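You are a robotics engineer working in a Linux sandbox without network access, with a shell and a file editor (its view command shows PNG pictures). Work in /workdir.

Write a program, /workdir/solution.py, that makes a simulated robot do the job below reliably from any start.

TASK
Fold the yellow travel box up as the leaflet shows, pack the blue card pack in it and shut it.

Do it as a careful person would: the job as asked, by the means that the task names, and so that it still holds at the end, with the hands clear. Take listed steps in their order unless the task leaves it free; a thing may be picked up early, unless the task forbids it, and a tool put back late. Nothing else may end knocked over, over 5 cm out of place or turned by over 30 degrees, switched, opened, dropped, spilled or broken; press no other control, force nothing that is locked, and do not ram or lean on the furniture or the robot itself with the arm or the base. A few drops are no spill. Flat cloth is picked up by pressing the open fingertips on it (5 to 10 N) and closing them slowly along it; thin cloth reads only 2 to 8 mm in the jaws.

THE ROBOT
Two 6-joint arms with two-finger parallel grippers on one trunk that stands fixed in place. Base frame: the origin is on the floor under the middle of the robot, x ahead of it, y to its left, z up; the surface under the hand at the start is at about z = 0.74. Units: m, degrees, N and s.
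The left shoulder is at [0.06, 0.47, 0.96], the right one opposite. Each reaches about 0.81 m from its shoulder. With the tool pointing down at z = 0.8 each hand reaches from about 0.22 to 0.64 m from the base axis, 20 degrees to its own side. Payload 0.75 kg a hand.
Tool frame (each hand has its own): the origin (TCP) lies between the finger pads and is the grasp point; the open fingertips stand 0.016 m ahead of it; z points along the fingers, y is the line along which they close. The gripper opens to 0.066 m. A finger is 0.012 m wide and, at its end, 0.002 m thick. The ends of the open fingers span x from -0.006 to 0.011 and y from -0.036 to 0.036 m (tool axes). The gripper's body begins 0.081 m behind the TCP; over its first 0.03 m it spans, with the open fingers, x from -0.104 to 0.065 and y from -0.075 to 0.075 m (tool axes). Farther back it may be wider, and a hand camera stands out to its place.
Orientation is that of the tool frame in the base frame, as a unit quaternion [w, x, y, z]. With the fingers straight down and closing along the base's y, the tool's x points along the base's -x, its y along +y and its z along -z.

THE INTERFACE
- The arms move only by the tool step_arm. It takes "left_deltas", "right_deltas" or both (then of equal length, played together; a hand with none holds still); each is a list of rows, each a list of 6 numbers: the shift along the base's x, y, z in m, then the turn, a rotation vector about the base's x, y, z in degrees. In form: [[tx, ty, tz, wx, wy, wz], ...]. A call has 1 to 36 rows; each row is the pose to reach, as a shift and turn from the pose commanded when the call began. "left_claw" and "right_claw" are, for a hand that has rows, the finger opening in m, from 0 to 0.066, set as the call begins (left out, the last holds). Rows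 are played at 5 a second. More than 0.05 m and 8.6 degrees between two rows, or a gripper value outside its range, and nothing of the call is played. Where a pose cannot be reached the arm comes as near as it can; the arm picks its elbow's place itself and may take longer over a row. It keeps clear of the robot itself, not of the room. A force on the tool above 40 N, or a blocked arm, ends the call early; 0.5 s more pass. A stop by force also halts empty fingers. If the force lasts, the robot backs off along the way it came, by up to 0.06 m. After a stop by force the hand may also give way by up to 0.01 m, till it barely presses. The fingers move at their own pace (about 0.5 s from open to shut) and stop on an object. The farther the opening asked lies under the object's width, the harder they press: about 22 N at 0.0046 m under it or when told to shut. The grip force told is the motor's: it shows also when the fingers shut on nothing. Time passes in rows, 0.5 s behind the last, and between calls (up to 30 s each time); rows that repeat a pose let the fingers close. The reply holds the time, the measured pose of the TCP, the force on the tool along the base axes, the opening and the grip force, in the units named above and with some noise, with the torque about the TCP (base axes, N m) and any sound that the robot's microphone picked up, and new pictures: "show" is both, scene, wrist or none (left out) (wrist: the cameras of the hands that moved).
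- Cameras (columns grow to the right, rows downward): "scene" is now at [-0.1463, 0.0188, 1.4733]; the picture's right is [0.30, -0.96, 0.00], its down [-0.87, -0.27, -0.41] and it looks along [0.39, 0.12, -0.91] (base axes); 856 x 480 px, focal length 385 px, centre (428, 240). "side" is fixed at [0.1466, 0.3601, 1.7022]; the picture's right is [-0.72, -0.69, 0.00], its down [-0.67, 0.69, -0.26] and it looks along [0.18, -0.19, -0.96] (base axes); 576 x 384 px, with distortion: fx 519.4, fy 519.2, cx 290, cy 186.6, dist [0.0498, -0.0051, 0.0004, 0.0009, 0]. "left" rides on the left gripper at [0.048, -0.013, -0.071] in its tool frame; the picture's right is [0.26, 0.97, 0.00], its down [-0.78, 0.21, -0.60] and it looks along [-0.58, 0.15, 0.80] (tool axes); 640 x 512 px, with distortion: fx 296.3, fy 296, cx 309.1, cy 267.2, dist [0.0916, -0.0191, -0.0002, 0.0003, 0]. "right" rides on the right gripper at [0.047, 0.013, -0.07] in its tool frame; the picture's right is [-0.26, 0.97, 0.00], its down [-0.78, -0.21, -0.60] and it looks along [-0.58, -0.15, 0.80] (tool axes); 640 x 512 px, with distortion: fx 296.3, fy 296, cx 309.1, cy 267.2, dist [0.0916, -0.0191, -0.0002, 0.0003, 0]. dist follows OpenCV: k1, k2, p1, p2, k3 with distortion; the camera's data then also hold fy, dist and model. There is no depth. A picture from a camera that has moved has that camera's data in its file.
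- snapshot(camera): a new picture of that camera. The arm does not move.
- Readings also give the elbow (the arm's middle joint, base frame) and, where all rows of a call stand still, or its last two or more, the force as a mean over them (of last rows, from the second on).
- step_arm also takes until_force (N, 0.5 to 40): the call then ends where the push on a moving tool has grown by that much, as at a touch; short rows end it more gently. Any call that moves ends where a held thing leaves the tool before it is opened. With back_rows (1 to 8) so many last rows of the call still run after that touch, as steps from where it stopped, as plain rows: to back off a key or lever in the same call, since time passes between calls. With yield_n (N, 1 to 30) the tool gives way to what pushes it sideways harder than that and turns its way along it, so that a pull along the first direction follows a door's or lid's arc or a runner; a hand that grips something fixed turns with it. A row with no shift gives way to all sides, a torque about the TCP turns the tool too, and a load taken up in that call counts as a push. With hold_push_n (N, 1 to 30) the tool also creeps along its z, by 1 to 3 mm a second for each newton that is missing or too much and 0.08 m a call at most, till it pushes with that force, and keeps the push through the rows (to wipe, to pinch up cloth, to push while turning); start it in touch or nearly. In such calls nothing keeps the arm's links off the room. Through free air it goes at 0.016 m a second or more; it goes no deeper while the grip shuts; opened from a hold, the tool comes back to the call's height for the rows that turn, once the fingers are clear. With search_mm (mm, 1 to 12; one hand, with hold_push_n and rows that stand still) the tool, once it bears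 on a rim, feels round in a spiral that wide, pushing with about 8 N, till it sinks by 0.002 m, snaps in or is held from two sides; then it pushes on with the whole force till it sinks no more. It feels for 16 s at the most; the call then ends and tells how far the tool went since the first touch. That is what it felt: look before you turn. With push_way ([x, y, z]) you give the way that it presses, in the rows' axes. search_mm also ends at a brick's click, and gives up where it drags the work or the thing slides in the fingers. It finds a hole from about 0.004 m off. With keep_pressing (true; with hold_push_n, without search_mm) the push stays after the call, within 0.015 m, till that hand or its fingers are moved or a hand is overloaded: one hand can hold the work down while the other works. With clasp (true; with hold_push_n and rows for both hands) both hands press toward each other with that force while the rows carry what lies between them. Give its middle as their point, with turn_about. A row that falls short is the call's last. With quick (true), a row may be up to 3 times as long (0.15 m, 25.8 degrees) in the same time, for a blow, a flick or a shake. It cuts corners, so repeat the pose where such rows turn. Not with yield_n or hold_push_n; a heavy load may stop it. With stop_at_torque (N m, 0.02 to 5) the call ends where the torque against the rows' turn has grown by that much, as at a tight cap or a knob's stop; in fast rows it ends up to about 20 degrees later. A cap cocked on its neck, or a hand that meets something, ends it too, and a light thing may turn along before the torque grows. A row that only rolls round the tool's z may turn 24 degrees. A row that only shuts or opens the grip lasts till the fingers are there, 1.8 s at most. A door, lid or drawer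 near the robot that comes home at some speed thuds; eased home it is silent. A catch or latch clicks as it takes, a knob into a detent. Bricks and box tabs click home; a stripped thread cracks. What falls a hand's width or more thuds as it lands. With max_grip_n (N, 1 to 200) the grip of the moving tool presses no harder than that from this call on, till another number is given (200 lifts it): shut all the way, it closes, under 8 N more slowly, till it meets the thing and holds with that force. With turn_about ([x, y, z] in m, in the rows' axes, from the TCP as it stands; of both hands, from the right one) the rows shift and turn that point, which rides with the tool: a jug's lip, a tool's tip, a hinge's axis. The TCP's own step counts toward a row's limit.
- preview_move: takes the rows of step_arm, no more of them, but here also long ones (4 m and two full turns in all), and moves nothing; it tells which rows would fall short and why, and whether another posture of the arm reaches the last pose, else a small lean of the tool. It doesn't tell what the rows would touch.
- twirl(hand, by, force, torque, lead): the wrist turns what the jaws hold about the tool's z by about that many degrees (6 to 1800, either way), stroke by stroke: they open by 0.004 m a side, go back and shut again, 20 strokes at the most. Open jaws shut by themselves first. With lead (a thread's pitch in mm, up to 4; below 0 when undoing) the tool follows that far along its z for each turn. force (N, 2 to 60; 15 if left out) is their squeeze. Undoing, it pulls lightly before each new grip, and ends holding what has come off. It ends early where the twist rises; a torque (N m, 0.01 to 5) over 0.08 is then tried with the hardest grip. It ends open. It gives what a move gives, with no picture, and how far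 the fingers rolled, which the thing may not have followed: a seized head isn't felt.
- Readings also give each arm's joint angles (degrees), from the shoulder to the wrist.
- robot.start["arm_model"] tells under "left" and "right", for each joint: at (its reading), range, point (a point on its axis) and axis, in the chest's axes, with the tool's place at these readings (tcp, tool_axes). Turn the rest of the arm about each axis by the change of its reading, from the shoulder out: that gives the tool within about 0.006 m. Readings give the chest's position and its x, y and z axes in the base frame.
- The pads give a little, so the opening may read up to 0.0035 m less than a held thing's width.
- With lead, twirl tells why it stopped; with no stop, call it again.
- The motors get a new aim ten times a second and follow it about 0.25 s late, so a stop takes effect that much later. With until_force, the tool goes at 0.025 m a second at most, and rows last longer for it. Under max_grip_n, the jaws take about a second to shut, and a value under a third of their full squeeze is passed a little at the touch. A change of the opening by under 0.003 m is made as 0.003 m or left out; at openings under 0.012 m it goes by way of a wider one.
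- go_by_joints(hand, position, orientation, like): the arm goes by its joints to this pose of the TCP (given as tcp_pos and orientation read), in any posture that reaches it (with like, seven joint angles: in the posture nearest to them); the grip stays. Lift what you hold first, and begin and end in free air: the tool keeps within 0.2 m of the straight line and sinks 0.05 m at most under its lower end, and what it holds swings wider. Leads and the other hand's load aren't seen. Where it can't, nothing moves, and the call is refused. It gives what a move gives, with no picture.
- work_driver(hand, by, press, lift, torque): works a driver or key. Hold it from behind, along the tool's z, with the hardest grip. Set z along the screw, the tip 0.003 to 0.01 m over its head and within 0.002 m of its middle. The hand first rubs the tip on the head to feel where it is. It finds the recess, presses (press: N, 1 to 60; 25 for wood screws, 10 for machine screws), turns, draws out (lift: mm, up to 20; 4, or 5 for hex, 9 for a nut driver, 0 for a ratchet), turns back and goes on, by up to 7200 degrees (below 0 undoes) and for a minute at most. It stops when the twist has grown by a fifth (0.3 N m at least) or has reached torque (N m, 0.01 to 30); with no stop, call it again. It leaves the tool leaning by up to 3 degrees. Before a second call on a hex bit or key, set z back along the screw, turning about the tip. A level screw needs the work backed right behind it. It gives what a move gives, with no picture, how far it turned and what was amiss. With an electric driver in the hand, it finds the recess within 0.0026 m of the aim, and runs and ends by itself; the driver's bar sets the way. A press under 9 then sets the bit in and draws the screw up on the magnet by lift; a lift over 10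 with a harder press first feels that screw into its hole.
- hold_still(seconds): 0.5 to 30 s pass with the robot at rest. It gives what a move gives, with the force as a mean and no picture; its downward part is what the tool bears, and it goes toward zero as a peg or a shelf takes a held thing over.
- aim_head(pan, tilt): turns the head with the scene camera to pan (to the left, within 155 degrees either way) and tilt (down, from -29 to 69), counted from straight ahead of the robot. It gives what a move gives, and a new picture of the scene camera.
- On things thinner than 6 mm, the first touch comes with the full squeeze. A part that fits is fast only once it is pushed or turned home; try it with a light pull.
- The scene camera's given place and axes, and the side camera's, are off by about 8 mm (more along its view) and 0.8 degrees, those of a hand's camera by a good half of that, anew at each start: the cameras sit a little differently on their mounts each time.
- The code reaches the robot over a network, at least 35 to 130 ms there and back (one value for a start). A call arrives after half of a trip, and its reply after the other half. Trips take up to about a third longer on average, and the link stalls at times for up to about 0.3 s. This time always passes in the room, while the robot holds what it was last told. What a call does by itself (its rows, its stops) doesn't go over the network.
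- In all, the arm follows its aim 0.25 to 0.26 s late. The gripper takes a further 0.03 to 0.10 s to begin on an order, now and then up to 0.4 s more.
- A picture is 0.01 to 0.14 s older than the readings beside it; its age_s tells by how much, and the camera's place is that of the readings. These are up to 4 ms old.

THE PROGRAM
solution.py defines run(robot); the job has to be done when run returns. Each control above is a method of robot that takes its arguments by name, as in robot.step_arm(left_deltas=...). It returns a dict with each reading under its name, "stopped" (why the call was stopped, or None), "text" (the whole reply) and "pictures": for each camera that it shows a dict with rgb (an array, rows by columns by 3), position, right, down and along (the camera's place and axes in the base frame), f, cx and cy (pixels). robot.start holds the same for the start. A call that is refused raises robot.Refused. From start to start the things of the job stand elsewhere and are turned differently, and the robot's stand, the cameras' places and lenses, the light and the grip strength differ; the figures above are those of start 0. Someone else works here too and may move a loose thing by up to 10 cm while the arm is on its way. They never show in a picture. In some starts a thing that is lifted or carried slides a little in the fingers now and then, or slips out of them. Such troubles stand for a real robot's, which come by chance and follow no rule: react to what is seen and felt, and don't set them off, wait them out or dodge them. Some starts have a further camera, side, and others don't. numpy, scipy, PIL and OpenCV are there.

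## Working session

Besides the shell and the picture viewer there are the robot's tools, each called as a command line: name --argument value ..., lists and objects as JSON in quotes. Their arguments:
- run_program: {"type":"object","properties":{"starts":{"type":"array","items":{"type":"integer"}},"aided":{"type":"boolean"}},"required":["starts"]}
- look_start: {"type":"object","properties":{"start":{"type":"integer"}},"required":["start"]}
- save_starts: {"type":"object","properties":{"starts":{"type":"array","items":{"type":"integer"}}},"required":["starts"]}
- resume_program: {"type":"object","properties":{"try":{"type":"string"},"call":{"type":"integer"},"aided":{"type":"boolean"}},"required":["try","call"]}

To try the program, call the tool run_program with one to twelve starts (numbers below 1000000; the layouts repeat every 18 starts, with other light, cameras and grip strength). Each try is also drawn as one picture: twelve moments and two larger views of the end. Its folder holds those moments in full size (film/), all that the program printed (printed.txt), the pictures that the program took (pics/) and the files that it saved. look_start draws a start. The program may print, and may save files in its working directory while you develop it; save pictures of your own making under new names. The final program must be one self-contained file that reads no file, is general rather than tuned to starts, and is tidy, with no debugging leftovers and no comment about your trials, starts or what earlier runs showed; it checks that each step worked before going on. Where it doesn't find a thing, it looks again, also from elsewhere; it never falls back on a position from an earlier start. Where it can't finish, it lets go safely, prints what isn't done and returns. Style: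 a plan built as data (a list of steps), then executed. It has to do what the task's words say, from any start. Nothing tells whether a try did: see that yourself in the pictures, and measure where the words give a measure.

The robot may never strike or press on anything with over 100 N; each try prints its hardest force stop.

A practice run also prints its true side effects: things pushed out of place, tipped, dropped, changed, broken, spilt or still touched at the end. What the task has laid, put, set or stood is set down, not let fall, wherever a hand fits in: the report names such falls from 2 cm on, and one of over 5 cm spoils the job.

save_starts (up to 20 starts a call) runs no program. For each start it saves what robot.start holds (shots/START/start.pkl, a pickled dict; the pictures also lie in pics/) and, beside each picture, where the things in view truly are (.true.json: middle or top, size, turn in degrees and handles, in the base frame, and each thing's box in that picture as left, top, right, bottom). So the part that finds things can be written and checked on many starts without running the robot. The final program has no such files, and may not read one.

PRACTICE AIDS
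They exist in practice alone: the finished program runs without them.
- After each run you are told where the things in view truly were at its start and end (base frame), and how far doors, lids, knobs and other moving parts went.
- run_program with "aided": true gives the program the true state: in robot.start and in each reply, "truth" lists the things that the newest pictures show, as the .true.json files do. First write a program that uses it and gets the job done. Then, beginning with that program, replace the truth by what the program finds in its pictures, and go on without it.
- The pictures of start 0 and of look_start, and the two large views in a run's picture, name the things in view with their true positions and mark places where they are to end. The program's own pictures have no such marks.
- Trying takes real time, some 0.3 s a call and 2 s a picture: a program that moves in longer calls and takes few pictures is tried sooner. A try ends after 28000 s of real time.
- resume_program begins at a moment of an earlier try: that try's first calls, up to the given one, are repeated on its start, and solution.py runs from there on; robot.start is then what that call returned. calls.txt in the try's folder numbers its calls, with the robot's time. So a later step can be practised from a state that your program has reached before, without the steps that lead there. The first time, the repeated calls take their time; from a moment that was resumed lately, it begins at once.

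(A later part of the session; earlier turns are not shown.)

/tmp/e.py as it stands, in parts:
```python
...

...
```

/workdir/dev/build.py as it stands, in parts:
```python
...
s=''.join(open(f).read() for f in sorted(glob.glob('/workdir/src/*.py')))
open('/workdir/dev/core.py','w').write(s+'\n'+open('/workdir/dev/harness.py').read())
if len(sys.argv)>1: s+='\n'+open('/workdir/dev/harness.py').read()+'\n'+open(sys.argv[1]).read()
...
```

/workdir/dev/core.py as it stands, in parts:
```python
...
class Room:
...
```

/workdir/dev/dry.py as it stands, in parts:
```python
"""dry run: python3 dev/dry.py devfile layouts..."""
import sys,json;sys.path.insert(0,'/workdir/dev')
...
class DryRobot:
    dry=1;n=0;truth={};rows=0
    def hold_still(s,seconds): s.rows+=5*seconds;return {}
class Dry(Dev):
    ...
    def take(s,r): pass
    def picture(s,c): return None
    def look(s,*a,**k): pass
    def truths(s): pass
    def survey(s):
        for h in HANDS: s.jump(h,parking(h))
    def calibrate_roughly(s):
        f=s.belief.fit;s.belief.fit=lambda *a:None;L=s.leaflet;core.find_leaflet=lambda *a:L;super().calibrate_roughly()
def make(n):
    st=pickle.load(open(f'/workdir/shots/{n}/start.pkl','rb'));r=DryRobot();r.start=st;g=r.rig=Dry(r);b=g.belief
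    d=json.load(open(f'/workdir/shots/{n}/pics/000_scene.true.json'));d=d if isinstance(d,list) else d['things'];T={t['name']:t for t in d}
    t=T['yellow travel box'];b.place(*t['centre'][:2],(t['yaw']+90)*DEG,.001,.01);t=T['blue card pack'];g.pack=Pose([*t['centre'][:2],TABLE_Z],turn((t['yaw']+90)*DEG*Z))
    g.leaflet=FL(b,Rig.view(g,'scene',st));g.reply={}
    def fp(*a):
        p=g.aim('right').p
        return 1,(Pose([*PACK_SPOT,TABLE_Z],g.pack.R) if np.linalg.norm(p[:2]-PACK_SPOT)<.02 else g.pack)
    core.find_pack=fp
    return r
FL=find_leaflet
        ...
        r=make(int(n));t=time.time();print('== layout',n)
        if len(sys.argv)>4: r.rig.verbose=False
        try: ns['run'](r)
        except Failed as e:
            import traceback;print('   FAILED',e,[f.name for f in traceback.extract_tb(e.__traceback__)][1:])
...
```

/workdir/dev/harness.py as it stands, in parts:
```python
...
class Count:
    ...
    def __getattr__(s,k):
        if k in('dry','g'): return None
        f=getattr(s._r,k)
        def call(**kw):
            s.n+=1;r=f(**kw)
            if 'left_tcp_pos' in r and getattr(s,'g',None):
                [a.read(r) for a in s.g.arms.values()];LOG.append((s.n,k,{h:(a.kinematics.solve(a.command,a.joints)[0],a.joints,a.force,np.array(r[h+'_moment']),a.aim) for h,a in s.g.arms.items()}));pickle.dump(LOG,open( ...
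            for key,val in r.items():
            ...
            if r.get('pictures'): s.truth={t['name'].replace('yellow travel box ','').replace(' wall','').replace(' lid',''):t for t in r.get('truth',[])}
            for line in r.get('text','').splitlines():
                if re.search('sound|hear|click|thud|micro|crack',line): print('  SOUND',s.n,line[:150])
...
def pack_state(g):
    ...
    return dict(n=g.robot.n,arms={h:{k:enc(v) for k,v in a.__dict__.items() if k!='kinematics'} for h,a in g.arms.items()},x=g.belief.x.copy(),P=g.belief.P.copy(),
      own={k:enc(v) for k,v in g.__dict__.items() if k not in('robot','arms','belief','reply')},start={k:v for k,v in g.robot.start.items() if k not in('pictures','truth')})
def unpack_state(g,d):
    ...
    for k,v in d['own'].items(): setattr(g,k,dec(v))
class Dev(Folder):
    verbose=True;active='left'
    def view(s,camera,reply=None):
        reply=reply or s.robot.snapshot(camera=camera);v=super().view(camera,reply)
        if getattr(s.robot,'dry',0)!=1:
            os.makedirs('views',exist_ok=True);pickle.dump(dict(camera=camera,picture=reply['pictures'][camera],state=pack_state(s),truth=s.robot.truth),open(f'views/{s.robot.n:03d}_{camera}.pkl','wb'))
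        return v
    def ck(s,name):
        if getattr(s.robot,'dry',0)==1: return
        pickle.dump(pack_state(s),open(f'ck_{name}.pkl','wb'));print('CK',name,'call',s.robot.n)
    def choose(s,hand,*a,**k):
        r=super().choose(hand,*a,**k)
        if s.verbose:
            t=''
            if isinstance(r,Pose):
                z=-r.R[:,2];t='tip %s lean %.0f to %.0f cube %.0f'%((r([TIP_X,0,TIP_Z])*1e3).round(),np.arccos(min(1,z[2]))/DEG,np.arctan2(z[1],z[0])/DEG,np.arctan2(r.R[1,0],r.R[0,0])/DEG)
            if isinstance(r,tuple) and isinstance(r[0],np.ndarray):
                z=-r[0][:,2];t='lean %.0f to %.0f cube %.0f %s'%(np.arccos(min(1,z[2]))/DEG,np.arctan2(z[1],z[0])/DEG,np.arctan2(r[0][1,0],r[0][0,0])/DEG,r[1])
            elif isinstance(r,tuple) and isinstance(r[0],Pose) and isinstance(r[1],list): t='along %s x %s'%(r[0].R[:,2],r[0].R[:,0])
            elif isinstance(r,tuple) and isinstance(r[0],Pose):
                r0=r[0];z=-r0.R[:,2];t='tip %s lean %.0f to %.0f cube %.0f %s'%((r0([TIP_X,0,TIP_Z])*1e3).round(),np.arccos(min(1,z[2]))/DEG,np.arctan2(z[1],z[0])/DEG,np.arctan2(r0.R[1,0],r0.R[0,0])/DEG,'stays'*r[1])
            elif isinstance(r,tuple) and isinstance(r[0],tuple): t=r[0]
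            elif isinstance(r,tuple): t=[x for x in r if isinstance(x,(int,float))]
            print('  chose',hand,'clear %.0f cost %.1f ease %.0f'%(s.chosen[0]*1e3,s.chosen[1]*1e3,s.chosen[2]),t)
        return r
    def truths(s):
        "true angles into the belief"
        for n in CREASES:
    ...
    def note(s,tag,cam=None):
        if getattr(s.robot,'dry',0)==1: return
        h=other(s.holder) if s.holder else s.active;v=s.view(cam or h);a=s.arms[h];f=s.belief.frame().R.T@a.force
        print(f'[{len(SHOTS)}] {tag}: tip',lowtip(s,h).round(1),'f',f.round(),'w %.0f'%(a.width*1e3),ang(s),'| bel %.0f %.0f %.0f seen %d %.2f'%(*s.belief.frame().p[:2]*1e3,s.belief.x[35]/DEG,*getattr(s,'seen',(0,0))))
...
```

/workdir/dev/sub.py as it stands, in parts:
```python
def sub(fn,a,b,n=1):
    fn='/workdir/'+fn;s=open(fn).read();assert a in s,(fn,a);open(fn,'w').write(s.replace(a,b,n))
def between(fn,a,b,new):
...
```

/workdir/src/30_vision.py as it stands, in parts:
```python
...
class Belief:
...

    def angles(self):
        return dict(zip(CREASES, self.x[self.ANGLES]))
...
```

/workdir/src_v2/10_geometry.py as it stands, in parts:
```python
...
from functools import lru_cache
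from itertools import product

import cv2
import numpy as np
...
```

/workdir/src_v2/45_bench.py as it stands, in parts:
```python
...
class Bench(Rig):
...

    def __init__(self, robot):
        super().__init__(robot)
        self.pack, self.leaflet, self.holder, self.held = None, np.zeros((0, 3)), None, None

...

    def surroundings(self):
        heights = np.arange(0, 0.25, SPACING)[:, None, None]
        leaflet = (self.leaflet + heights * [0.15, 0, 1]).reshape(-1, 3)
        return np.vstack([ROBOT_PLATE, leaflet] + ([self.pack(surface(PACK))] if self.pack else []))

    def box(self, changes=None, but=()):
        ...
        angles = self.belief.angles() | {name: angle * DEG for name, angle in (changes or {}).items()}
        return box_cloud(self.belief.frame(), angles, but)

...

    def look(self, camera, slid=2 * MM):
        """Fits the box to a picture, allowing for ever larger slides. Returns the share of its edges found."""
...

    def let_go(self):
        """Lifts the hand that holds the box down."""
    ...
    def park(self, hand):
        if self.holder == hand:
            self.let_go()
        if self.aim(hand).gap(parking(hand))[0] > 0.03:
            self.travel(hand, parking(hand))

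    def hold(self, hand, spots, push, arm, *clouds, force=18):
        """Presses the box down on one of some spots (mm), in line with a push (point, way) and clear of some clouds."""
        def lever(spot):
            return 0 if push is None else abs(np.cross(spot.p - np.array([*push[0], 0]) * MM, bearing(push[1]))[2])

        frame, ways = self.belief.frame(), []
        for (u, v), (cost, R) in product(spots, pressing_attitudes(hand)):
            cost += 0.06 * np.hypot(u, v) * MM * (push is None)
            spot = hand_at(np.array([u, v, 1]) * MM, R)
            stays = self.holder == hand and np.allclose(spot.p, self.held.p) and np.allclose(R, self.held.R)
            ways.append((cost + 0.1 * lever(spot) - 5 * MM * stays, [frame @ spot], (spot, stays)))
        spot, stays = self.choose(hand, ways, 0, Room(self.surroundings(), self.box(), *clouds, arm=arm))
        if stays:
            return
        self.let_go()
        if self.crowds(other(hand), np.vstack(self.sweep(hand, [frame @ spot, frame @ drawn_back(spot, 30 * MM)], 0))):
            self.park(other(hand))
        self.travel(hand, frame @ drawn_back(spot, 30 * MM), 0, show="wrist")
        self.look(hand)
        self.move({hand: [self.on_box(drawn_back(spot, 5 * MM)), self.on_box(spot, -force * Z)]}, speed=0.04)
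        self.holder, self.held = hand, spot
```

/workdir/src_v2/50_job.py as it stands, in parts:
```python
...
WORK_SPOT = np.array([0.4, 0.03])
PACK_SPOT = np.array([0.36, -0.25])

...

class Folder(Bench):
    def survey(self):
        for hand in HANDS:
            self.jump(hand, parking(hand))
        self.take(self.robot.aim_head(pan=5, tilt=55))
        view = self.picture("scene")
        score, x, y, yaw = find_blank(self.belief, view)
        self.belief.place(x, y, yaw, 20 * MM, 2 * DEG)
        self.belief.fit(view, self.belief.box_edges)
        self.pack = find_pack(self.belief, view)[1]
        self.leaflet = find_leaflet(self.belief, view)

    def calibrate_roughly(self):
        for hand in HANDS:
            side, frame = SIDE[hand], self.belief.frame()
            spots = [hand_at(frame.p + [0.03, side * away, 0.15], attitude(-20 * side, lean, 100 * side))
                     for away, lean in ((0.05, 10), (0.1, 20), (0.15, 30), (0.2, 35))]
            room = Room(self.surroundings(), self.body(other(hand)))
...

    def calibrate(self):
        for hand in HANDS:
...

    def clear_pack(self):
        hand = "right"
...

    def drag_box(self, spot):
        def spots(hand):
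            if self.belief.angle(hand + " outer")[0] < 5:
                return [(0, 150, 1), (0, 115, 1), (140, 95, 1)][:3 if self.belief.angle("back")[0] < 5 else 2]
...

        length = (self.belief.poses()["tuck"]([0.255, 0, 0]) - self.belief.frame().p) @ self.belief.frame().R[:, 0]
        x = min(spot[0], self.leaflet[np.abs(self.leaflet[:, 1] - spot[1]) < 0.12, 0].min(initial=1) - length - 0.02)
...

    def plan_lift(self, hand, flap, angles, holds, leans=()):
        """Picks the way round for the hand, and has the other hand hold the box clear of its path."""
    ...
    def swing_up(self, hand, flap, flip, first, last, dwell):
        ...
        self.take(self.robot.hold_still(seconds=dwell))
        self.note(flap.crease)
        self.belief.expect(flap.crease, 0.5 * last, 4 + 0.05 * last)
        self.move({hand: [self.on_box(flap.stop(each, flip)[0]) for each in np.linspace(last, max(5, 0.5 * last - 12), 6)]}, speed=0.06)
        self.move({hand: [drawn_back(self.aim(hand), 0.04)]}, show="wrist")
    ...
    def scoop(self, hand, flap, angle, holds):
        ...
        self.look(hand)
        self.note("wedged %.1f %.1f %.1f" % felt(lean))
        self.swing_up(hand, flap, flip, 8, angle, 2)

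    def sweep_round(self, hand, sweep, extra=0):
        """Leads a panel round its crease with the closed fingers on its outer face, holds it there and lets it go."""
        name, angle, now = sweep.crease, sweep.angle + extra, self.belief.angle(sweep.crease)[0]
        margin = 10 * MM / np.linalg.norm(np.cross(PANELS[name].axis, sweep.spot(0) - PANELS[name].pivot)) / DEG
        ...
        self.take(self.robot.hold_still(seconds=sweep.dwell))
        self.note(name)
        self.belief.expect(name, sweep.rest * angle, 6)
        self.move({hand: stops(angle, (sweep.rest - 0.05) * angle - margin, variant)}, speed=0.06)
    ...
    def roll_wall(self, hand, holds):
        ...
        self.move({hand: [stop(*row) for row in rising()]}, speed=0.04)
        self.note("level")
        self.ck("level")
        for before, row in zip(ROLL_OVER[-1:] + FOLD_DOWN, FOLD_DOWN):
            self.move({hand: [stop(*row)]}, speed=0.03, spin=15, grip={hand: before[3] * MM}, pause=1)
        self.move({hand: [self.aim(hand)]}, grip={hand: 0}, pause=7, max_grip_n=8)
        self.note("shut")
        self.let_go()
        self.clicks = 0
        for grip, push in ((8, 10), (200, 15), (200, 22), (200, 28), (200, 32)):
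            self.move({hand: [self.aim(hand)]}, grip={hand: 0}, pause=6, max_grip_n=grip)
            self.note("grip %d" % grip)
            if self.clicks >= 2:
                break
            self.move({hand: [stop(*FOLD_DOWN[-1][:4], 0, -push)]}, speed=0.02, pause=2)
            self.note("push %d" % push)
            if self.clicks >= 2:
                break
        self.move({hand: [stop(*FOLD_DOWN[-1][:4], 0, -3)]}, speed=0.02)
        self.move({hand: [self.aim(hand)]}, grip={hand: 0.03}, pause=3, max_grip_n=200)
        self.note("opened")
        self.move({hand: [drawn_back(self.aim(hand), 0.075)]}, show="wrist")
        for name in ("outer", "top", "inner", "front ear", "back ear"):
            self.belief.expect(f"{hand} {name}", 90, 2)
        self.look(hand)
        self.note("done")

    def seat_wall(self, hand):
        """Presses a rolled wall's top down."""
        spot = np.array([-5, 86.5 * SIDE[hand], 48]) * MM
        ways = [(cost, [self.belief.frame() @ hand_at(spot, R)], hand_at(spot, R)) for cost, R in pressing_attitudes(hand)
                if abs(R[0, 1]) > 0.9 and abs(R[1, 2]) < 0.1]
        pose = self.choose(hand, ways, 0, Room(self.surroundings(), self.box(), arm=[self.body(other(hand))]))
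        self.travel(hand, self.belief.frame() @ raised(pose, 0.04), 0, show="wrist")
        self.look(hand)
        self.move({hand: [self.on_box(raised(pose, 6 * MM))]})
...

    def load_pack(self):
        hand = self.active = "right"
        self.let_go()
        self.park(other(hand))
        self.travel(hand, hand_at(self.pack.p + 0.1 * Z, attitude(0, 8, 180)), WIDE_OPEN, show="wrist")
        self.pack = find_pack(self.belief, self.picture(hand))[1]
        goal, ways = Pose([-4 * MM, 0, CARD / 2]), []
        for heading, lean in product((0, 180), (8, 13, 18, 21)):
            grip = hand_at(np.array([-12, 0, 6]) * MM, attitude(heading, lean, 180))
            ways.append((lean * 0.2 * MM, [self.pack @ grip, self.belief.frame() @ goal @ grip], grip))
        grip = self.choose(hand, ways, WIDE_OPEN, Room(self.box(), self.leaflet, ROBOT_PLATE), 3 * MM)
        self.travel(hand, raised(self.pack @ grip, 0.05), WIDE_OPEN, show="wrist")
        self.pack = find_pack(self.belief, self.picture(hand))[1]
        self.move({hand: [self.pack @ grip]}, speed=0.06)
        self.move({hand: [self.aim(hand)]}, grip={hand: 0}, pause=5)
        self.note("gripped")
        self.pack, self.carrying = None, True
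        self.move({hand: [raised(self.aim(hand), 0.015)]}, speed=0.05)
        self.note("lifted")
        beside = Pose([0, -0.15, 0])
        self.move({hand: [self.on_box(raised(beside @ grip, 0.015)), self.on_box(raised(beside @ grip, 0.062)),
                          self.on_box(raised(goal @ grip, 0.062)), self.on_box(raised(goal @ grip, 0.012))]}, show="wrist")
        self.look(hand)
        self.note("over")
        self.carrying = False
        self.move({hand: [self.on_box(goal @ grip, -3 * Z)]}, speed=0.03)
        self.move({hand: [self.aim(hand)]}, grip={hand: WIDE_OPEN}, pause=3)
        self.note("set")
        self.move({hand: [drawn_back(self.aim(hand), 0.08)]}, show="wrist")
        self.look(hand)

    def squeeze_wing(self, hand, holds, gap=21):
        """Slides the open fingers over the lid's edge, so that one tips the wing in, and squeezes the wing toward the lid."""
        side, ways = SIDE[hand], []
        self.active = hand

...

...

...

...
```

```bash
cd /workdir && cat > /tmp/ed2.py <<'EOF'
import sys;sys.path.insert(0,'/workdir/dev')
from sub import *
between('src/45_bench.py','    def look(self','    def let_go','''    def fit_box(self, view, slid=2 * MM):
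        """Fits the box to a picture, allowing for ever larger slides. Tells whether it fits."""
        belief = self.belief
        before, best = (belief.x, belief.P), None
        for spread in (slid, slid + 4 * MM, slid + 12 * MM):
            belief.x, belief.P = before[0].copy(), before[1].copy()
            belief.doubt(spread, spread / 0.12)
            agree = belief.fit(view, belief.box_edges)
            if best is None or agree.sum() > 1.15 * best[0].sum() + 5:
                best = (agree, belief.x, belief.P)
            if best[0].sum() > 0.8 * len(best[0]):
                break
        fits = best[0].sum() >= 0.45 * len(best[0]) - 5
        belief.x, belief.P = best[1:] if fits else before
        self.seen = (best[0].sum(), best[0].sum() / max(1, len(best[0])))
        return fits

    def look(self, camera, slid=2 * MM):
        if not self.fit_box(self.picture(camera), slid):
            raise Failed("the box is not where it was")

    def viewpoints(self, hand, crease):
        """Cameras that show a crease's panel: as they stand, and then the hand's from above and from the side."""
        yield hand
        yield "scene"
        for leans, towards in (((10, 25), (90, 135, 180)), ((50, 40), (90, 65, 115))):
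            middle, ways = self.belief.poses()[crease](PANELS[crease].middle()), []
            for (k, lean), (j, toward), heading, away in product(enumerate(leans), enumerate(towards), range(-180, 180, 45), (0.08, 0.12)):
                pose = drawn_back(hand_at(middle, attitude(heading, lean, toward * SIDE[hand])), away)
                ways.append(((k + j + 50 * away) * MM + 0.01 * abs(self.aim(hand).gap(pose)[1]), [pose], pose))
            try:
                room = Room(self.surroundings(), self.box(), arm=[self.body(other(hand))])
                self.travel(hand, self.choose(hand, ways, WIDE_OPEN, room, 15 * MM, True), WIDE_OPEN, show="wrist")
            except Failed:
                continue
            yield hand

    def measure(self, hand, crease, expected):
        """Finds a crease's angle afresh, from more pictures until they leave no doubt."""
        belief, degrees = self.belief, np.arange(-46 if crease == "lid" else -2, 130, 2.0)
        support, fits = -np.minimum(((degrees - expected) / 12) ** 2, 3), False
        belief.expect(crease, expected, 6)
        for camera in self.viewpoints(hand, crease):
            view, before = self.picture(camera), (belief.x.copy(), belief.P.copy())
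            fitted = self.fit_box(view)
            support += belief.support(view, crease, degrees)
            peak = degrees[support.argmax()]
            if abs(peak - belief.angle(crease)[0]) > 4:
                belief.x, belief.P = before
                belief.expect(crease, peak, 3)
                fitted = self.fit_box(view)
            fits |= fitted
            self.lead = (camera, peak, support.max() - support[np.abs(degrees - peak) > 10].max())
            if fitted and support.max() > support[np.abs(degrees - peak) > 10].max() + 8:
                break
        if not fits:
            raise Failed("the box is not where it was")

    def scenes(self):
        """Pictures of the table from the head, turned in several ways."""
        for pan, tilt in ((5, 55), (25, 50), (-20, 50)):
            self.take(self.robot.aim_head(pan=pan, tilt=tilt))
            yield self.picture("scene")

    def locate_box(self, headings):
        """Finds the box anywhere on the table, and the leaflet beyond it. Returns the picture that shows them."""
        for view in self.scenes():
            for tried in (headings, np.arange(-6, 7, 2)):
                score, *place = find_box(self.belief, view, self.belief.heading() + tried)
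                if score > 0.25:
                    self.belief.place(*place, 10 * MM, 2 * DEG)
            if score > 0.25 and self.fit_box(view):
                return view
        raise Failed("the box is not to be seen")

    def locate_pack(self, camera):
        """Finds the pack with a camera or, failing that, from the head. Tells whether it lay where it was thought to."""
        def views():
            yield self.picture(camera)
            for hand in HANDS:
                self.park(hand)
            yield from self.scenes()

        for k, view in enumerate(views()):
            score, pose = find_pack(self.belief, view)
            if score > 0.7:
                before, self.pack = self.pack, pose
                return k == 0 and before is not None and before.gap(pose)[0] < 0.03
        raise Failed("the pack is not to be seen")

    def withdraw(self):
        """Gets both hands off the box, whatever they were doing, and parks them."""
        self.holder = None
        for hand, arm in self.arms.items():
            if self.crowds(hand, np.vstack([self.box(), self.belief.frame()(PANEL_CLOUDS["floor"])]), 0.03) or self.aim(hand).p[2] < TABLE_Z + 0.05:
                self.move({hand: [self.tool(hand)]}, grip={hand: max(arm.width, 0.014)}, pause=2, max_grip_n=200)
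                self.move({hand: [drawn_back(self.aim(hand), 0.06)]}, speed=0.05)
        for hand in HANDS:
            try:
                self.park(hand)
            except Failed:
                self.move({hand: [raised(self.aim(hand), 0.08)]})
                self.jump(hand, parking(hand))

''')
sub('src/45_bench.py','''    def surroundings(self):''','''    def meets(self, goal):
        return all(least <= self.belief.angle(crease)[0] <= most for crease, (least, most) in goal.items())

    def surroundings(self):''')
sub('src/30_vision.py','''    def angles(self):''','''    def heading(self):
        return self.x[self.BOX][5] / DEG

    def angles(self):''')
J='src/50_job.py'
sub(J,"PACK_SPOT = np.array([0.36, -0.25])","CLOSE_SPOT = np.array([0.358, 0.03])\nPACK_SPOT = np.array([0.43, -0.29])")
between(J,'class Folder(Bench):','    def calibrate_roughly','''class Folder(Bench):
    """The robot's skills with this box."""

    def __init__(self, robot):
        super().__init__(robot)
        self.attempt, self.packed = 0, False

    def survey(self):
        for hand in HANDS:
            self.jump(hand, parking(hand))
        self.leaflet = find_leaflet(self.belief, self.locate_box(np.arange(-180, 180, 4)))
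        self.locate_pack("scene")
        self.calibrate_roughly()
        self.leaflet = find_leaflet(self.belief, self.picture("scene"))
        self.locate_pack("scene")

''')
between(J,'''            self.belief.fit(view, self.belief.box_edges)
            self.park(hand)''','    def calibrate(self)','''            if not self.fit_box(view, 0):
                raise Failed("the box is not where it was")
            self.park(hand)

''')
between(J,'    def clear_pack','    def drag_box','''    def find_pack_below(self, hand, R):
        """Brings the hand over the pack and finds it closely."""
        for _ in range(3):
            self.travel(hand, hand_at(self.pack.p + 0.1 * Z, R), WIDE_OPEN, show="wrist")
            if self.locate_pack(hand):
                return
        raise Failed("the pack is never where it was")

    def clear_pack(self):
        """Slides the pack aside under the closed fingers."""
        hand, R = "right", attitude(30, 10, -90)
        self.find_pack_below(hand, R)
        start, end = (hand_at([*place[:2], TABLE_Z + 24 * MM], R) for place in (self.pack.p, PACK_SPOT))
        self.move({hand: [raised(start, 0.03), raised(start, 6 * MM)]}, grip={hand: 0})
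        pull = 2 * unit(end.p - start.p) - 6 * Z
        self.move({hand: [(start, -6 * Z), (start, pull), (end, pull), (end, -4 * Z)]}, speed=0.06)
        self.move({hand: [raised(end, 0.01), raised(end, 0.07)]})
        self.move({hand: [raised(end, 0.09)]}, grip={hand: WIDE_OPEN}, pause=2, show="wrist")
        self.locate_pack(hand)

    def pack_is_clear(self):
        return np.linalg.norm(self.pack.p[:2] - PACK_SPOT) < 0.04

    def reachable(self, spot):
        """The box's frame as near to a spot as the leaflet allows."""
        cloud = np.vstack([pose(PANEL_CLOUDS[name]) for name, pose in fold(Pose(), self.belief.angles()).items()])
        limit = self.leaflet[np.abs(self.leaflet[:, 1] - spot[1]) < 0.12, 0].min(initial=1) - (cloud @ [1, 0, -0.15]).max() - 0.017
        return Pose([min(spot[0], limit), spot[1], self.belief.frame().p[2]])

    def lies_at(self, spot, slack=1.0):
        shift, turned = self.belief.frame().gap(self.reachable(spot))
        return shift < slack * 15 * MM and turned < slack * 5 * DEG

''')
between(J,'''        length = (self.belief.poses()["tuck"]''','    def plan_lift','''        self.let_go()
        self.park("right")
        frame, goal, grips = self.belief.frame(), self.reachable(spot), {}
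        frames = [frame.toward(goal, share) for share in (0, 0.5, 1)]
        clouds = [self.surroundings()] + [box_cloud(each, self.belief.angles()) for each in frames]
        for hand in HANDS:
            ways = []
            for (k, (u, v, w)), (cost, R) in product(enumerate(spots(hand)), pressing_attitudes(hand)):
                grip = hand_at(np.array([u, v * SIDE[hand], w]) * MM, R)
                ways.append((cost + k * 2 * MM, [each @ grip for each in frames], grip))
            grips[hand] = self.choose(hand, ways, 0, Room(*clouds))
            clouds += self.sweep(hand, [raised(frame @ grips[hand], 0.04)] + [each @ grips[hand] for each in frames], 0)
            self.travel(hand, raised(frame @ grips[hand], 0.04), 0, show="wrist")
            self.look(hand)
        frame = self.belief.frame()
        frames = [frame.toward(goal, share) for share in np.linspace(0, 1, 5)]
        self.move({hand: [raised(frame @ grip, 5 * MM), (frame @ grip, -6 * Z)] for hand, grip in grips.items()}, speed=0.04)
        paths = {}
        for hand, grip in grips.items():
            pull = 2 * unit((goal @ grip).p - (frame @ grip).p) - 6 * Z
            paths[hand] = [(each @ grip, pull) for each in frames] + [(goal @ grip, -6 * Z)]
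        self.move(paths, speed=0.05, spin=15)
        self.move({hand: [raised(self.aim(hand), 4 * MM), raised(self.aim(hand), 0.07)] for hand in HANDS}, show="wrist")
        self.belief.place(*goal.p[:2], 0, 10 * MM, 4 * DEG)
        for hand in HANDS:
            self.look(hand, 0)

''')
sub(J,'''    def drag_box(self, spot):
''','''    def drag_box(self, spot):
        """Slides the box to a spot, square to the robot, under the closed fingers of both hands."""
''')
sub(J,'''        self.note(flap.crease)
        self.belief.expect(flap.crease, 0.5 * last, 4 + 0.05 * last)
''','''        self.belief.expect(flap.crease, 0.5 * last, 6)
''')
sub(J,'''        self.look(hand)
        self.note("rest %.0f" % self.belief.angle(flap.crease)[0])
''','''        self.measure(hand, flap.crease, (0.48 + 0.006 * dwell) * last)
''')
sub(J,'''        self.note("wedged %.1f %.1f %.1f" % felt(lean))
''','')
sub(J,"def sweep_round(self, hand, sweep, extra=0):","def sweep_round(self, hand, sweep):")
sub(J,"sweep.angle + extra,","sweep.angle + 3 * self.attempt,")
sub(J,'''        self.note(name)
''','')
sub(J,'''        self.look(hand)
        self.note(name + " %.0f±%.0f" % self.belief.angle(name))
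''','''        self.measure(hand, name, sweep.rest * angle)
''')
sub(J,'''        self.look(hand)
        self.note("rest")
''','''        self.measure(hand, *list(rest.items())[-1])
''')
between(J,'''        self.note("level")''','    def load_pack','''        for before, row in zip(ROLL_OVER[-1:] + FOLD_DOWN, FOLD_DOWN):
            self.move({hand: [stop(*row)]}, speed=0.03, spin=15, grip={hand: before[3] * MM}, pause=1)
        self.clicks = 0
        self.grip(hand, 0, 7, max_grip_n=8)
        self.let_go()
        self.move({hand: [stop(*FOLD_DOWN[-1][:4], 0, -12)]}, speed=0.02, pause=2)
        self.grip(hand, 0, 6, max_grip_n=200)
        self.take(self.robot.hold_still(seconds=10))
        self.move({hand: [stop(*FOLD_DOWN[-1][:4], 0, -3)]}, speed=0.02)
        self.move({hand: [self.aim(hand)]}, grip={hand: 0.03}, pause=3)
        self.move({hand: [drawn_back(self.aim(hand), 0.075)]}, show="wrist")
        for name in ("top", "inner", "front ear", "back ear"):
            self.belief.expect(f"{hand} {name}", 90, 2)
        self.measure(hand, hand + " outer", 90)

    def seat_wall(self, hand):
        """Presses a rolled wall's top down, so that its tabs go home."""
        spot = np.array([-5, 86.5 * SIDE[hand], 48]) * MM
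        ways = [(cost, [self.belief.frame() @ hand_at(spot, R)], hand_at(spot, R)) for cost, R in pressing_attitudes(hand)
                if abs(R[0, 1]) > 0.9 and abs(R[1, 2]) < 0.1]
        pose = self.choose(hand, ways, 0, Room(self.surroundings(), self.box(), arm=[self.body(other(hand))]))
        self.travel(hand, self.belief.frame() @ raised(pose, 0.04), 0, show="wrist")
        self.look(hand)
        self.move({hand: [self.on_box(raised(pose, 6 * MM))]})
        self.move({hand: [self.on_box(pose, -(9 + 3.5 * self.attempt) * Z)]}, speed=0.02, pause=2)
        self.move({hand: [self.on_box(raised(pose, 2 * MM)), self.on_box(raised(pose, 0.04))]}, show="wrist")
        self.look(hand)

    def tabs_clicked(self):
        return self.clicks >= 2

''')
between(J,'    def load_pack','    def squeeze_wing','''    def load_pack(self):
        """Lifts the pack over the side wall, sets it down on the box's floor and sees that it lies there."""
        hand = "right"
        self.let_go()
        self.park(other(hand))
        self.find_pack_below(hand, attitude(0, 8, 180))
        goal, ways = Pose([-2 * MM, 0, CARD / 2]), []
        for heading, lean in product((0, 180), (8, 13, 18, 21)):
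            grip = hand_at(np.array([-12, 0, 6]) * MM, attitude(heading, lean, 180))
            ways.append((lean * 0.2 * MM, [self.pack @ grip, self.belief.frame() @ goal @ grip], grip))
        grip = self.choose(hand, ways, WIDE_OPEN, Room(self.box(), self.leaflet, ROBOT_PLATE), 3 * MM)
        self.travel(hand, raised(self.pack @ grip, 0.05), WIDE_OPEN, show="wrist")
        if not self.locate_pack(hand):
            raise Failed("the pack has been moved")
        self.move({hand: [self.pack @ grip]}, speed=0.06)
        self.grip(hand, 0, 5)
        try:
            self.carry(hand, grip, goal)
        finally:
            self.carrying = False
            self.grip(hand, WIDE_OPEN)
        self.move({hand: [drawn_back(self.aim(hand), 0.08)]}, show="wrist")
        self.look(hand)
        self.locate_pack(hand)

    def carry(self, hand, grip, goal):
        if not 0.045 < self.arms[hand].width < 0.06:
            raise Failed("the fingers have missed the pack")
        self.carrying = True
        self.move({hand: [raised(self.aim(hand), 0.015)]}, speed=0.05)
        beside = Pose([0, -0.15, 0])
        self.move({hand: [self.on_box(raised(beside @ grip, 0.015)), self.on_box(raised(beside @ grip, 0.062)),
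                          self.on_box(raised(goal @ grip, 0.062)), self.on_box(raised(goal @ grip, 0.012))]}, show="wrist")
        self.fit_box(self.picture(hand))
        self.carrying = False
        self.move({hand: [self.on_box(goal @ grip, -3 * Z)]}, speed=0.03)

    def pack_is_in(self):
        u, v, _ = self.belief.frame().inverse()(self.pack.p)
        self.packed = -14 * MM < u < 20 * MM and abs(v) < 50 * MM
        return self.packed

''')
sub(J,'''            self.note("in %d" % part[-1][0])
''','')
sub(J,'''        self.look(hand)
        self.note("wing %.0f" % self.belief.angle(hand + " wing")[0])
''','''        self.measure(hand, hand + " wing", 86)
''')
between(J,'''            self.note("at %s more''','WING = Flap','''        self.move({hand: [pressing(72, 18), pressing(74, 8)], back: [self.on_box(brace)]}, speed=0.03)
        self.move({hand: [pressing(74, 8, WIDE_OPEN)]}, grip={hand: WIDE_OPEN}, speed=0.03, pause=1)
        self.move({hand: [pressing(82, 8, WIDE_OPEN), pressing(90, 8, WIDE_OPEN, 6)]}, speed=0.02, pause=3)
        self.take(self.robot.hold_still(seconds=15))
        self.move({hand: [raised(self.aim(hand), 0.004), raised(self.aim(hand), 0.07)],
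                   back: [self.on_box(Pose(brace.p + [0.008, 0, 0.004], brace.R)), self.on_box(Pose(brace.p + [0.015, 0, 0.04], brace.R))]},
                  speed=0.05, show="wrist")
        self.belief.expect("tuck", 90, 4)
        self.measure(hand, "lid", 89)


''')
sub(J,'''        lid, tuck = self.belief.angle("lid")[0], self.belief.angle("tuck")[0]
''','''        def pressing(lid, lean, opening=width, force=2):
            flip, aside = way
            rear = fold(Pose(), {"back": 90 * DEG, "lid": lid * DEG})["lid"]([0.175, -10 * MM * side, -CARD / 2])
            R = turn(-side * aside * DEG * X) @ attitude(flip * 90, lean, 180)
            return self.on_box(hand_at(rear, R, -flip, opening), -force * Z)

        lid, tuck = self.belief.angle("lid")[0], self.belief.angle("tuck")[0]
''')
sub(J,"(57, 96, 4), (61, 105, 4), (64, 108, 4), (71, 106, 4)]","(57, 96, 3), (61, 104, 3), (64, 106, 3), (71, 104, 3)]")
s=open('/workdir/'+J).read()
import re
s=re.sub(r'\n *self\.note\(.*\)(?=\n)','',s);s=re.sub(r'\n *self\.active = hand(?=\n)','',s)
open('/workdir/'+J,'w').write(s)
EOF
python3 /tmp/ed2.py && grep -n "note\|active\|self.ck" src/*.py; cat > src/60_plan.py <<'EOF'


# ---------------------------------------------------------------- the plan

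@dataclass
class Step:
    """An action with its arguments, done with the box near a spot. It is repeated until its goal is met:
    either ranges for some creases' angles, or a test. A step that is `optional` may fall short of it."""
    name: str
    action: Callable
    arguments: tuple = ()
    goal: object = None
    spot: object = None
    tries: int = 4
    optional: bool = False

    def met(self, folder):
        return self.goal(folder) if callable(self.goal) else self.goal is not None and folder.meets(self.goal)


def move_box(name, spot):
    return Step(name, Folder.drag_box, (spot,), lambda folder: folder.lies_at(spot))


def side_wall(hand, lid):
    holds = grid((-20, -10, 0, 15), -SIDE[hand] * np.array([0, 20, 30, 40]))
    return [
        Step("set the front wall upright", Folder.sweep_round, ("left", FRONT_NUDGE), {"front": (86, 100)}, WORK_SPOT, 3, True),
        Step("lean the lid back", Folder.twist, (other(hand), lid_back(lid)), {"lid": (-45, -0.3 * lid), "back": (86, 96)}, WORK_SPOT, 3, True),
        Step(f"raise the {hand} outer wall", Folder.scoop, (hand, side_flap(hand), 70, holds), {hand + " outer": (22, 100)}, WORK_SPOT, 6),
        Step(f"fold the {hand} inner wall over the ears", Folder.roll_wall, (hand, holds), {hand + " outer": (84, 96), hand + " top": (80, 100)}),
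        Step(f"click the {hand} wall's tabs home", Folder.seat_wall, (hand,), Folder.tabs_clicked, None, 3, True),
    ]


PLAN = [
    Step("find the blank, the pack and the leaflet", Folder.survey),
    Step("slide the pack out of the way", Folder.clear_pack, (), Folder.pack_is_clear),
    move_box("square the blank up", NEAR_SPOT),
    Step("match the hands to their cameras", Folder.calibrate),
    Step("tip a wing up as a handle", Folder.scoop, ("left", WING, 30, grid((135, 155, 175), (20, 0, -25, -50))),
         {"left wing": (7, 90)}, NEAR_SPOT, 6),
    Step("raise the back wall", Folder.raise_flap, ("left", BACK, 100, grid((-40, -20, 0), (0, -20, -40)), 5), {"back": (28, 100)}, NEAR_SPOT),
    move_box("slide the box out", WORK_SPOT),
    Step("raise the back wall clear of the leaflet", Folder.sweep_round, ("left", BACK_HALF),
         lambda folder: folder.reachable(WORK_SPOT).p[0] > WORK_SPOT[0] - 0.012),
    move_box("slide the box out", WORK_SPOT),
    Step("raise the front wall", Folder.scoop, ("left", FRONT, 60, grid((-15, 5, 25), (40, 20, 0, -20, -40))), {"front": (18, 100)}, WORK_SPOT, 6),
    Step("crease the front wall", Folder.raise_flap, ("left", FRONT, 153, grid((5, 20, 35), (0, -25, -45, -65)), 15), {"front": (78, 100)}, WORK_SPOT),
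    Step("crease the back wall", Folder.sweep_round, ("left", BACK_OVER), {"back": (80, 100)}, WORK_SPOT),
    *[Step(f"fold the {hand} {wall} ear in", Folder.sweep_round, (hand, ear(hand, wall)), {f"{hand} {wall} ear": (74, 110)}, WORK_SPOT)
      for hand in HANDS for wall in ("front", "back")],
    *side_wall("right", 16),
    *side_wall("left", 45),
    Step("put the pack in the box", Folder.load_pack, (), Folder.pack_is_in, WORK_SPOT),
    move_box("draw the box nearer", CLOSE_SPOT),
    Step("crease the tuck flap", Folder.twist, ("right", TUCK), {"tuck": (35, 75)}),
    *[Step(f"bend the {hand} wing in", Folder.twist, (hand, wing(hand)), {hand + " wing": (30, 110)}) for hand in ("right", "left")],
    *[Step(f"crease the {hand} wing", Folder.squeeze_wing, (hand, FLOOR_FRONT), {hand + " wing": (78, 110)}) for hand in HANDS],
    Step("lower the lid with the wings inside", Folder.twist, ("right", LID_DOWN), {"lid": (20, 100)}, CLOSE_SPOT),
    Step("tuck the flap in and shut the lid", Folder.tuck_in, ("right",), {"lid": (85, 100)}, CLOSE_SPOT),
]


def achieve(folder, step):
    """Does one step, and after a mishap backs off, finds the box again and tries once more."""
    trouble = "it did not work"
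    for folder.attempt in range(step.tries):
        if step.met(folder):
            return
        try:
            if step.spot is not None and not folder.lies_at(step.spot, 1.7):
                folder.drag_box(step.spot)
            step.action(folder, *step.arguments)
            if step.goal is None:
                return
        except (Failed, folder.robot.Refused) as error:
            trouble = error
            folder.recover(step.goal if isinstance(step.goal, dict) else ())
    if not (step.optional or step.met(folder)):
        raise Failed(trouble)


def run(robot):
    folder, left = Folder(robot), list(PLAN)
    try:
        while left:
            achieve(folder, left[0])
            del left[0]
    except (Failed, robot.Refused) as trouble:
        print(f"Stopped, as {trouble}. Not done: {'; '.join(step.name for step in left)}.")
    try:
        folder.withdraw()
    except (Failed, robot.Refused) as trouble:
        print(f"The hands could not be parked: {trouble}.")
EOF
cat > /tmp/ed3.py <<'EOF'
import sys;sys.path.insert(0,'/workdir/dev')
from sub import *
J='src/50_job.py'
sub('src/10_geometry.py',"from itertools import product\n","from itertools import product\nfrom typing import Callable\n")
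sub(J,'''def lid_back(angle):''','''BACK_HALF = Sweep("back", 118, 2, [(180, 70), (180, 70), (160, 69)], [(160, 58, 105), (160, 56, 80), (164, 52, 69)],
                  grid((-30, 0), (-115, -130, -160)), rest=0.57)
FRONT_NUDGE = Sweep("front", 96, 3, [(-92, 50)] * 2, [(-80, 25, 120)] * 2,
                    grid((-30, -15, 0, 15), (20, 0, -25, -45, -65, -115, -140)), 1, 0.92)


def lid_back(angle):''')
sub(J,'''    def survey(self):''','''    def recover(self, creases):
        """After a mishap: backs off, finds the box again, and measures the creases that were being worked."""
        self.withdraw()
        if not self.fit_box(self.picture("scene"), 5 * MM):
            self.locate_box(np.arange(-60, 61, 5))
        for crease in creases:
            self.measure("right" if crease.startswith("right") else "left", crease, self.belief.angle(crease)[0])
        if not self.packed:
            self.locate_pack("scene")

    def survey(self):''')
sub('src/45_bench.py',"([self.pack(surface(PACK))] if self.pack else [])","([self.pack(surface(PACK))] if self.pack and not self.packed else [])")
sub('src/45_bench.py',"self.pack, self.leaflet, self.holder, self.held = None, np.zeros((0, 3)), None, None","self.pack, self.packed, self.leaflet = None, False, np.zeros((0, 3))\n        self.holder, self.held, self.attempt = None, None, 0")
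between(J,'    def __init__(self, robot):\n        super().__init__(robot)\n        self.attempt','    def recover','')
sub('src/45_bench.py',"        return box_cloud(self.belief.frame(), angles, but)","        cloud = box_cloud(self.belief.frame(), angles, but)\n        return np.vstack([cloud, self.belief.frame()(surface(PACK))]) if self.packed else cloud")
EOF
python3 /tmp/ed3.py && python3 dev/build.py && echo ok
```

```text
ok
```

```bash
cd /workdir && cat > /tmp/ed4.py <<'EOF'
import sys;sys.path.insert(0,'/workdir/dev')
from sub import *
between('src/60_plan.py','def achieve','def run','''def achieve(folder, step):
    """Does one step. After a mishap it backs off, finds the things again and tries once more."""
    mishap = False
    for folder.attempt in range(step.tries):
        try:
            if mishap:
                folder.recover(step.goal if isinstance(step.goal, dict) else ())
            mishap = False
            if step.met(folder):
                return
            if step.spot is not None and not folder.lies_at(step.spot, 1.7):
                folder.drag_box(step.spot)
            step.action(folder, *step.arguments)
            if step.goal is None or step.met(folder):
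                return
        except (Failed, folder.robot.Refused) as trouble:
            print(f"Trying to {step.name}: {trouble}.")
            mishap = True
    if not step.optional:
        raise Failed(f"the robot could not {step.name}")
    if mishap:
        folder.recover(())


''')
between('dev/harness.py','class Dev(Folder):','    def view(s','''class Dev(Folder):
    verbose=False;active='left';trace=False
    def move(s,paths,*a,**k):
        super().move(paths,*a,**k)
        if s.trace and not k.get('show') and getattr(s.robot,'dry',0)!=1:
            s.active=list(paths)[0];s.note(f'c{s.robot.n}',s.active)
    def measure(s,hand,crease,expected):
        n=s.robot.n;super().measure(hand,crease,expected)
        if getattr(s.robot,'dry',0)==1: return
        t=s.robot.truth.get(TRUE.get(crease,crease));a=s.belief.angle(crease)[0]
        print(f"   c{s.robot.n} {crease}: exp {expected:.0f} got {a:.0f} true {t['now'] if t else -99:.0f} (calls {s.robot.n-n} {s.lead[0]} lead {s.lead[2]:.0f})"+(' WRONG' if t and abs(a-t['now'])>7 else ''))
    def fit_box(s,view,*a):
        r=super().fit_box(view,*a)
        if not r or s.seen[1]<.55: print(f'   c{s.robot.n} fit {view.camera} {s.seen[0]} {s.seen[1]:.2f}','' if r else 'LOST')
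        return r
    def locate_pack(s,cam):
        r=super().locate_pack(cam);t=s.robot.truth.get('blue card pack')
        if t and (not r or np.linalg.norm(s.pack.p[:2]-t['centre'][:2])>.02): print(f'   c{s.robot.n} pack',cam,r,(s.pack.p[:2]*1e3).round(),t['centre'])
        return r
    def errors(s):
        T=s.robot.truth;b=T.get('yellow travel box');out=''
        if b: out='box %.0f %.0f %.0f'%(b['centre'][0]*1e3,b['centre'][1]*1e3,b['yaw']+90)+(' TILT %s'%b['tilt'] if b['tilt'] else '')
        for n in CREASES:
            t=T.get(TRUE.get(n,n));a=s.belief.angle(n)[0]
            if t and (abs(t['now'])>2 or abs(a)>3) and not(abs(t['now']-89.5)<2 and abs(a-90)<4): out+=' %s=%.0f'%(''.join(w[0] for w in n.split()) if ' ' in n else n,t['now'])+('(%.0f!)'%a if abs(a-t['now'])>4 else '')
        return out
''')
sub('dev/harness.py',"h=other(s.holder) if s.holder else s.active;v=s.view(cam or h)","h=cam if cam in HANDS else other(s.holder) if s.holder else s.active;v=s.view(cam or h)")
sub('dev/harness.py',"print('CK',name,'call',s.robot.n)","")
sub('dev/harness.py',"if k not in('robot','arms','belief','reply')","if k not in('robot','arms','belief','reply','trace','verbose')")
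sub('dev/harness.py',"[a.read(r) for a in s.g.arms.values()];LOG.append((s.n,k,{h:(a.kinematics.solve(a.command,a.joints)[0],a.joints,a.force,np.array(r[h+'_moment']),a.aim) for h,a in s.g.arms.items()}));pickle.dump(LOG,open('log.pkl','wb'))","[a.read(r) for a in s.g.arms.values()]")
sub('dev/harness.py',"        if k in('dry','g'): return None\n","        if k in('dry','g'): return None\n        if k=='Refused': return s._r.Refused\n")
between('dev/harness.py',"            for line in r.get('text'","            return r\n","            if r.get('heard'): print('   c%d heard'%s.n,r['heard'])\n            if r.get('stopped'): print('   c%d STOPPED'%s.n,r['stopped'][:110])\n")
between('dev/dry.py','    def picture(s,c)','def make','''    def picture(s,c): return None
    def look(s,*a,**k): pass
    def fit_box(s,*a,**k): return True
    def measure(s,hand,crease,expected): s.belief.expect(crease,{'front':88,'back':min(expected,89)}.get(crease,expected) if expected>70 else expected,1)
    def truths(s): pass
    def locate_pack(s,c):
        p=s.aim('right').p
        if np.linalg.norm(p[:2]-PACK_SPOT)<.02: s.pack=Pose([*PACK_SPOT,TABLE_Z],s.pack.R)
        if s.belief.angle('left top')[0]>80 and np.linalg.norm(p[:2]-s.belief.frame().p[:2])<.07: s.pack=s.belief.frame()
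        return True
    def carry(s,h,*a): s.arms[h].width=.053;super().carry(h,*a)
    def seat_wall(s,h): super().seat_wall(h);s.clicks=2
    def recover(s,c): raise KeyError
    def survey(s):
        for h in HANDS: s.jump(h,parking(h))
        s.belief.fit=lambda *a:None;s.calibrate_roughly()
''')
between('dev/dry.py','    def fp(*a)','    return r','')
sub('dev/dry.py',"    dry=1;n=0;truth={};rows=0","    dry=1;n=0;truth={};rows=0;Refused=ZeroDivisionError")
sub('dev/dry.py',"        if len(sys.argv)>4: r.rig.verbose=False\n","        r.rig.verbose=bool(os.environ.get('V'))\n")
sub('dev/dry.py',"        except Failed as e:","        except (Failed,KeyError) as e:")
EOF
python3 /tmp/ed4.py && cat > dev/full.py <<'EOF'
def run(robot):
    g=begin(robot,FROM);dry=getattr(robot,'dry',0)==1
    first=int(re.search(r'ck_(\d+)',FROM).group(1)) if FROM else 0
    try:
        for k,step in list(enumerate(PLAN))[first:STOP]:
            g.ck('%02d'%k);n=g.robot.n;g.trace=k in TRACE
            if dry and g.verbose: print('#',k,step.name)
            try: achieve(g,step)
            finally:
                if not dry and g.robot.n>n: print(f'#{k} c{n} {step.name[:24]} x{g.attempt+1}:',g.errors())
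        g.ck('%02d'%(k+1));g.trace=False
    except Failed as e: print('GAVE UP',e)
    if STOP is None: g.withdraw()
    if not dry: g.robot.snapshot(camera='scene');print('END',ang(g))
EOF
cat > dev/go.sh <<'EOF'
#!/bin/bash
# go.sh [checkpoint|-] [stop step|None] [trace steps]
cd /workdir
F="None"; [ -n "$1" ] && [ "$1" != "-" ] && F="'$1'"
{ echo "FROM=$F;STOP=${2:-None};TRACE=[${3}]"; cat dev/full.py; } > dev/_go.py
python3 dev/build.py dev/_go.py
[ "$F" != "None" ] && python3 -c "import pickle;d=pickle.load(open('runs/$1','rb'));print('resume at call',d['n'])"
exit 0
EOF
chmod +x dev/go.sh; dev/go.sh; time V=1 python3 dev/dry.py dev/_go.py 10 2>&1 | cut -c1-150
```

```text
== layout 10
# 0 find the blank, the pack and the leaflet
Traceback (most recent call last):
  File "/workdir/dev/dry.py", line 59, in <module>
    try: ns['run'](r)
         ~~~~~~~~~^^^
  File "<string>", line 9, in run
  File "/workdir/dev/core.py", line 1869, in achieve
    step.action(folder, *step.arguments)
    ~~~~~~~~~~~^^^^^^^^^^^^^^^^^^^^^^^^^
  File "/workdir/dev/core.py", line 1353, in survey
    self.leaflet = find_leaflet(self.belief, self.locate_box(np.arange(-180, 180, 4)))
                                             ~~~~~~~~~~~~~~~^^^^^^^^^^^^^^^^^^^^^^^^^
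  File "/workdir/dev/core.py", line 1168, in locate_box
    for view in self.scenes():
                ~~~~~~~~~~~^^
  File "/workdir/dev/core.py", line 1163, in scenes
    self.take(self.robot.aim_head(pan=pan, tilt=tilt))
              ^^^^^^^^^^^^^^^^^^^
AttributeError: 'DryRobot' object has no attribute 'aim_head'
real	0m0.554s
user	0m0.687s
sys	0m0.045s
```

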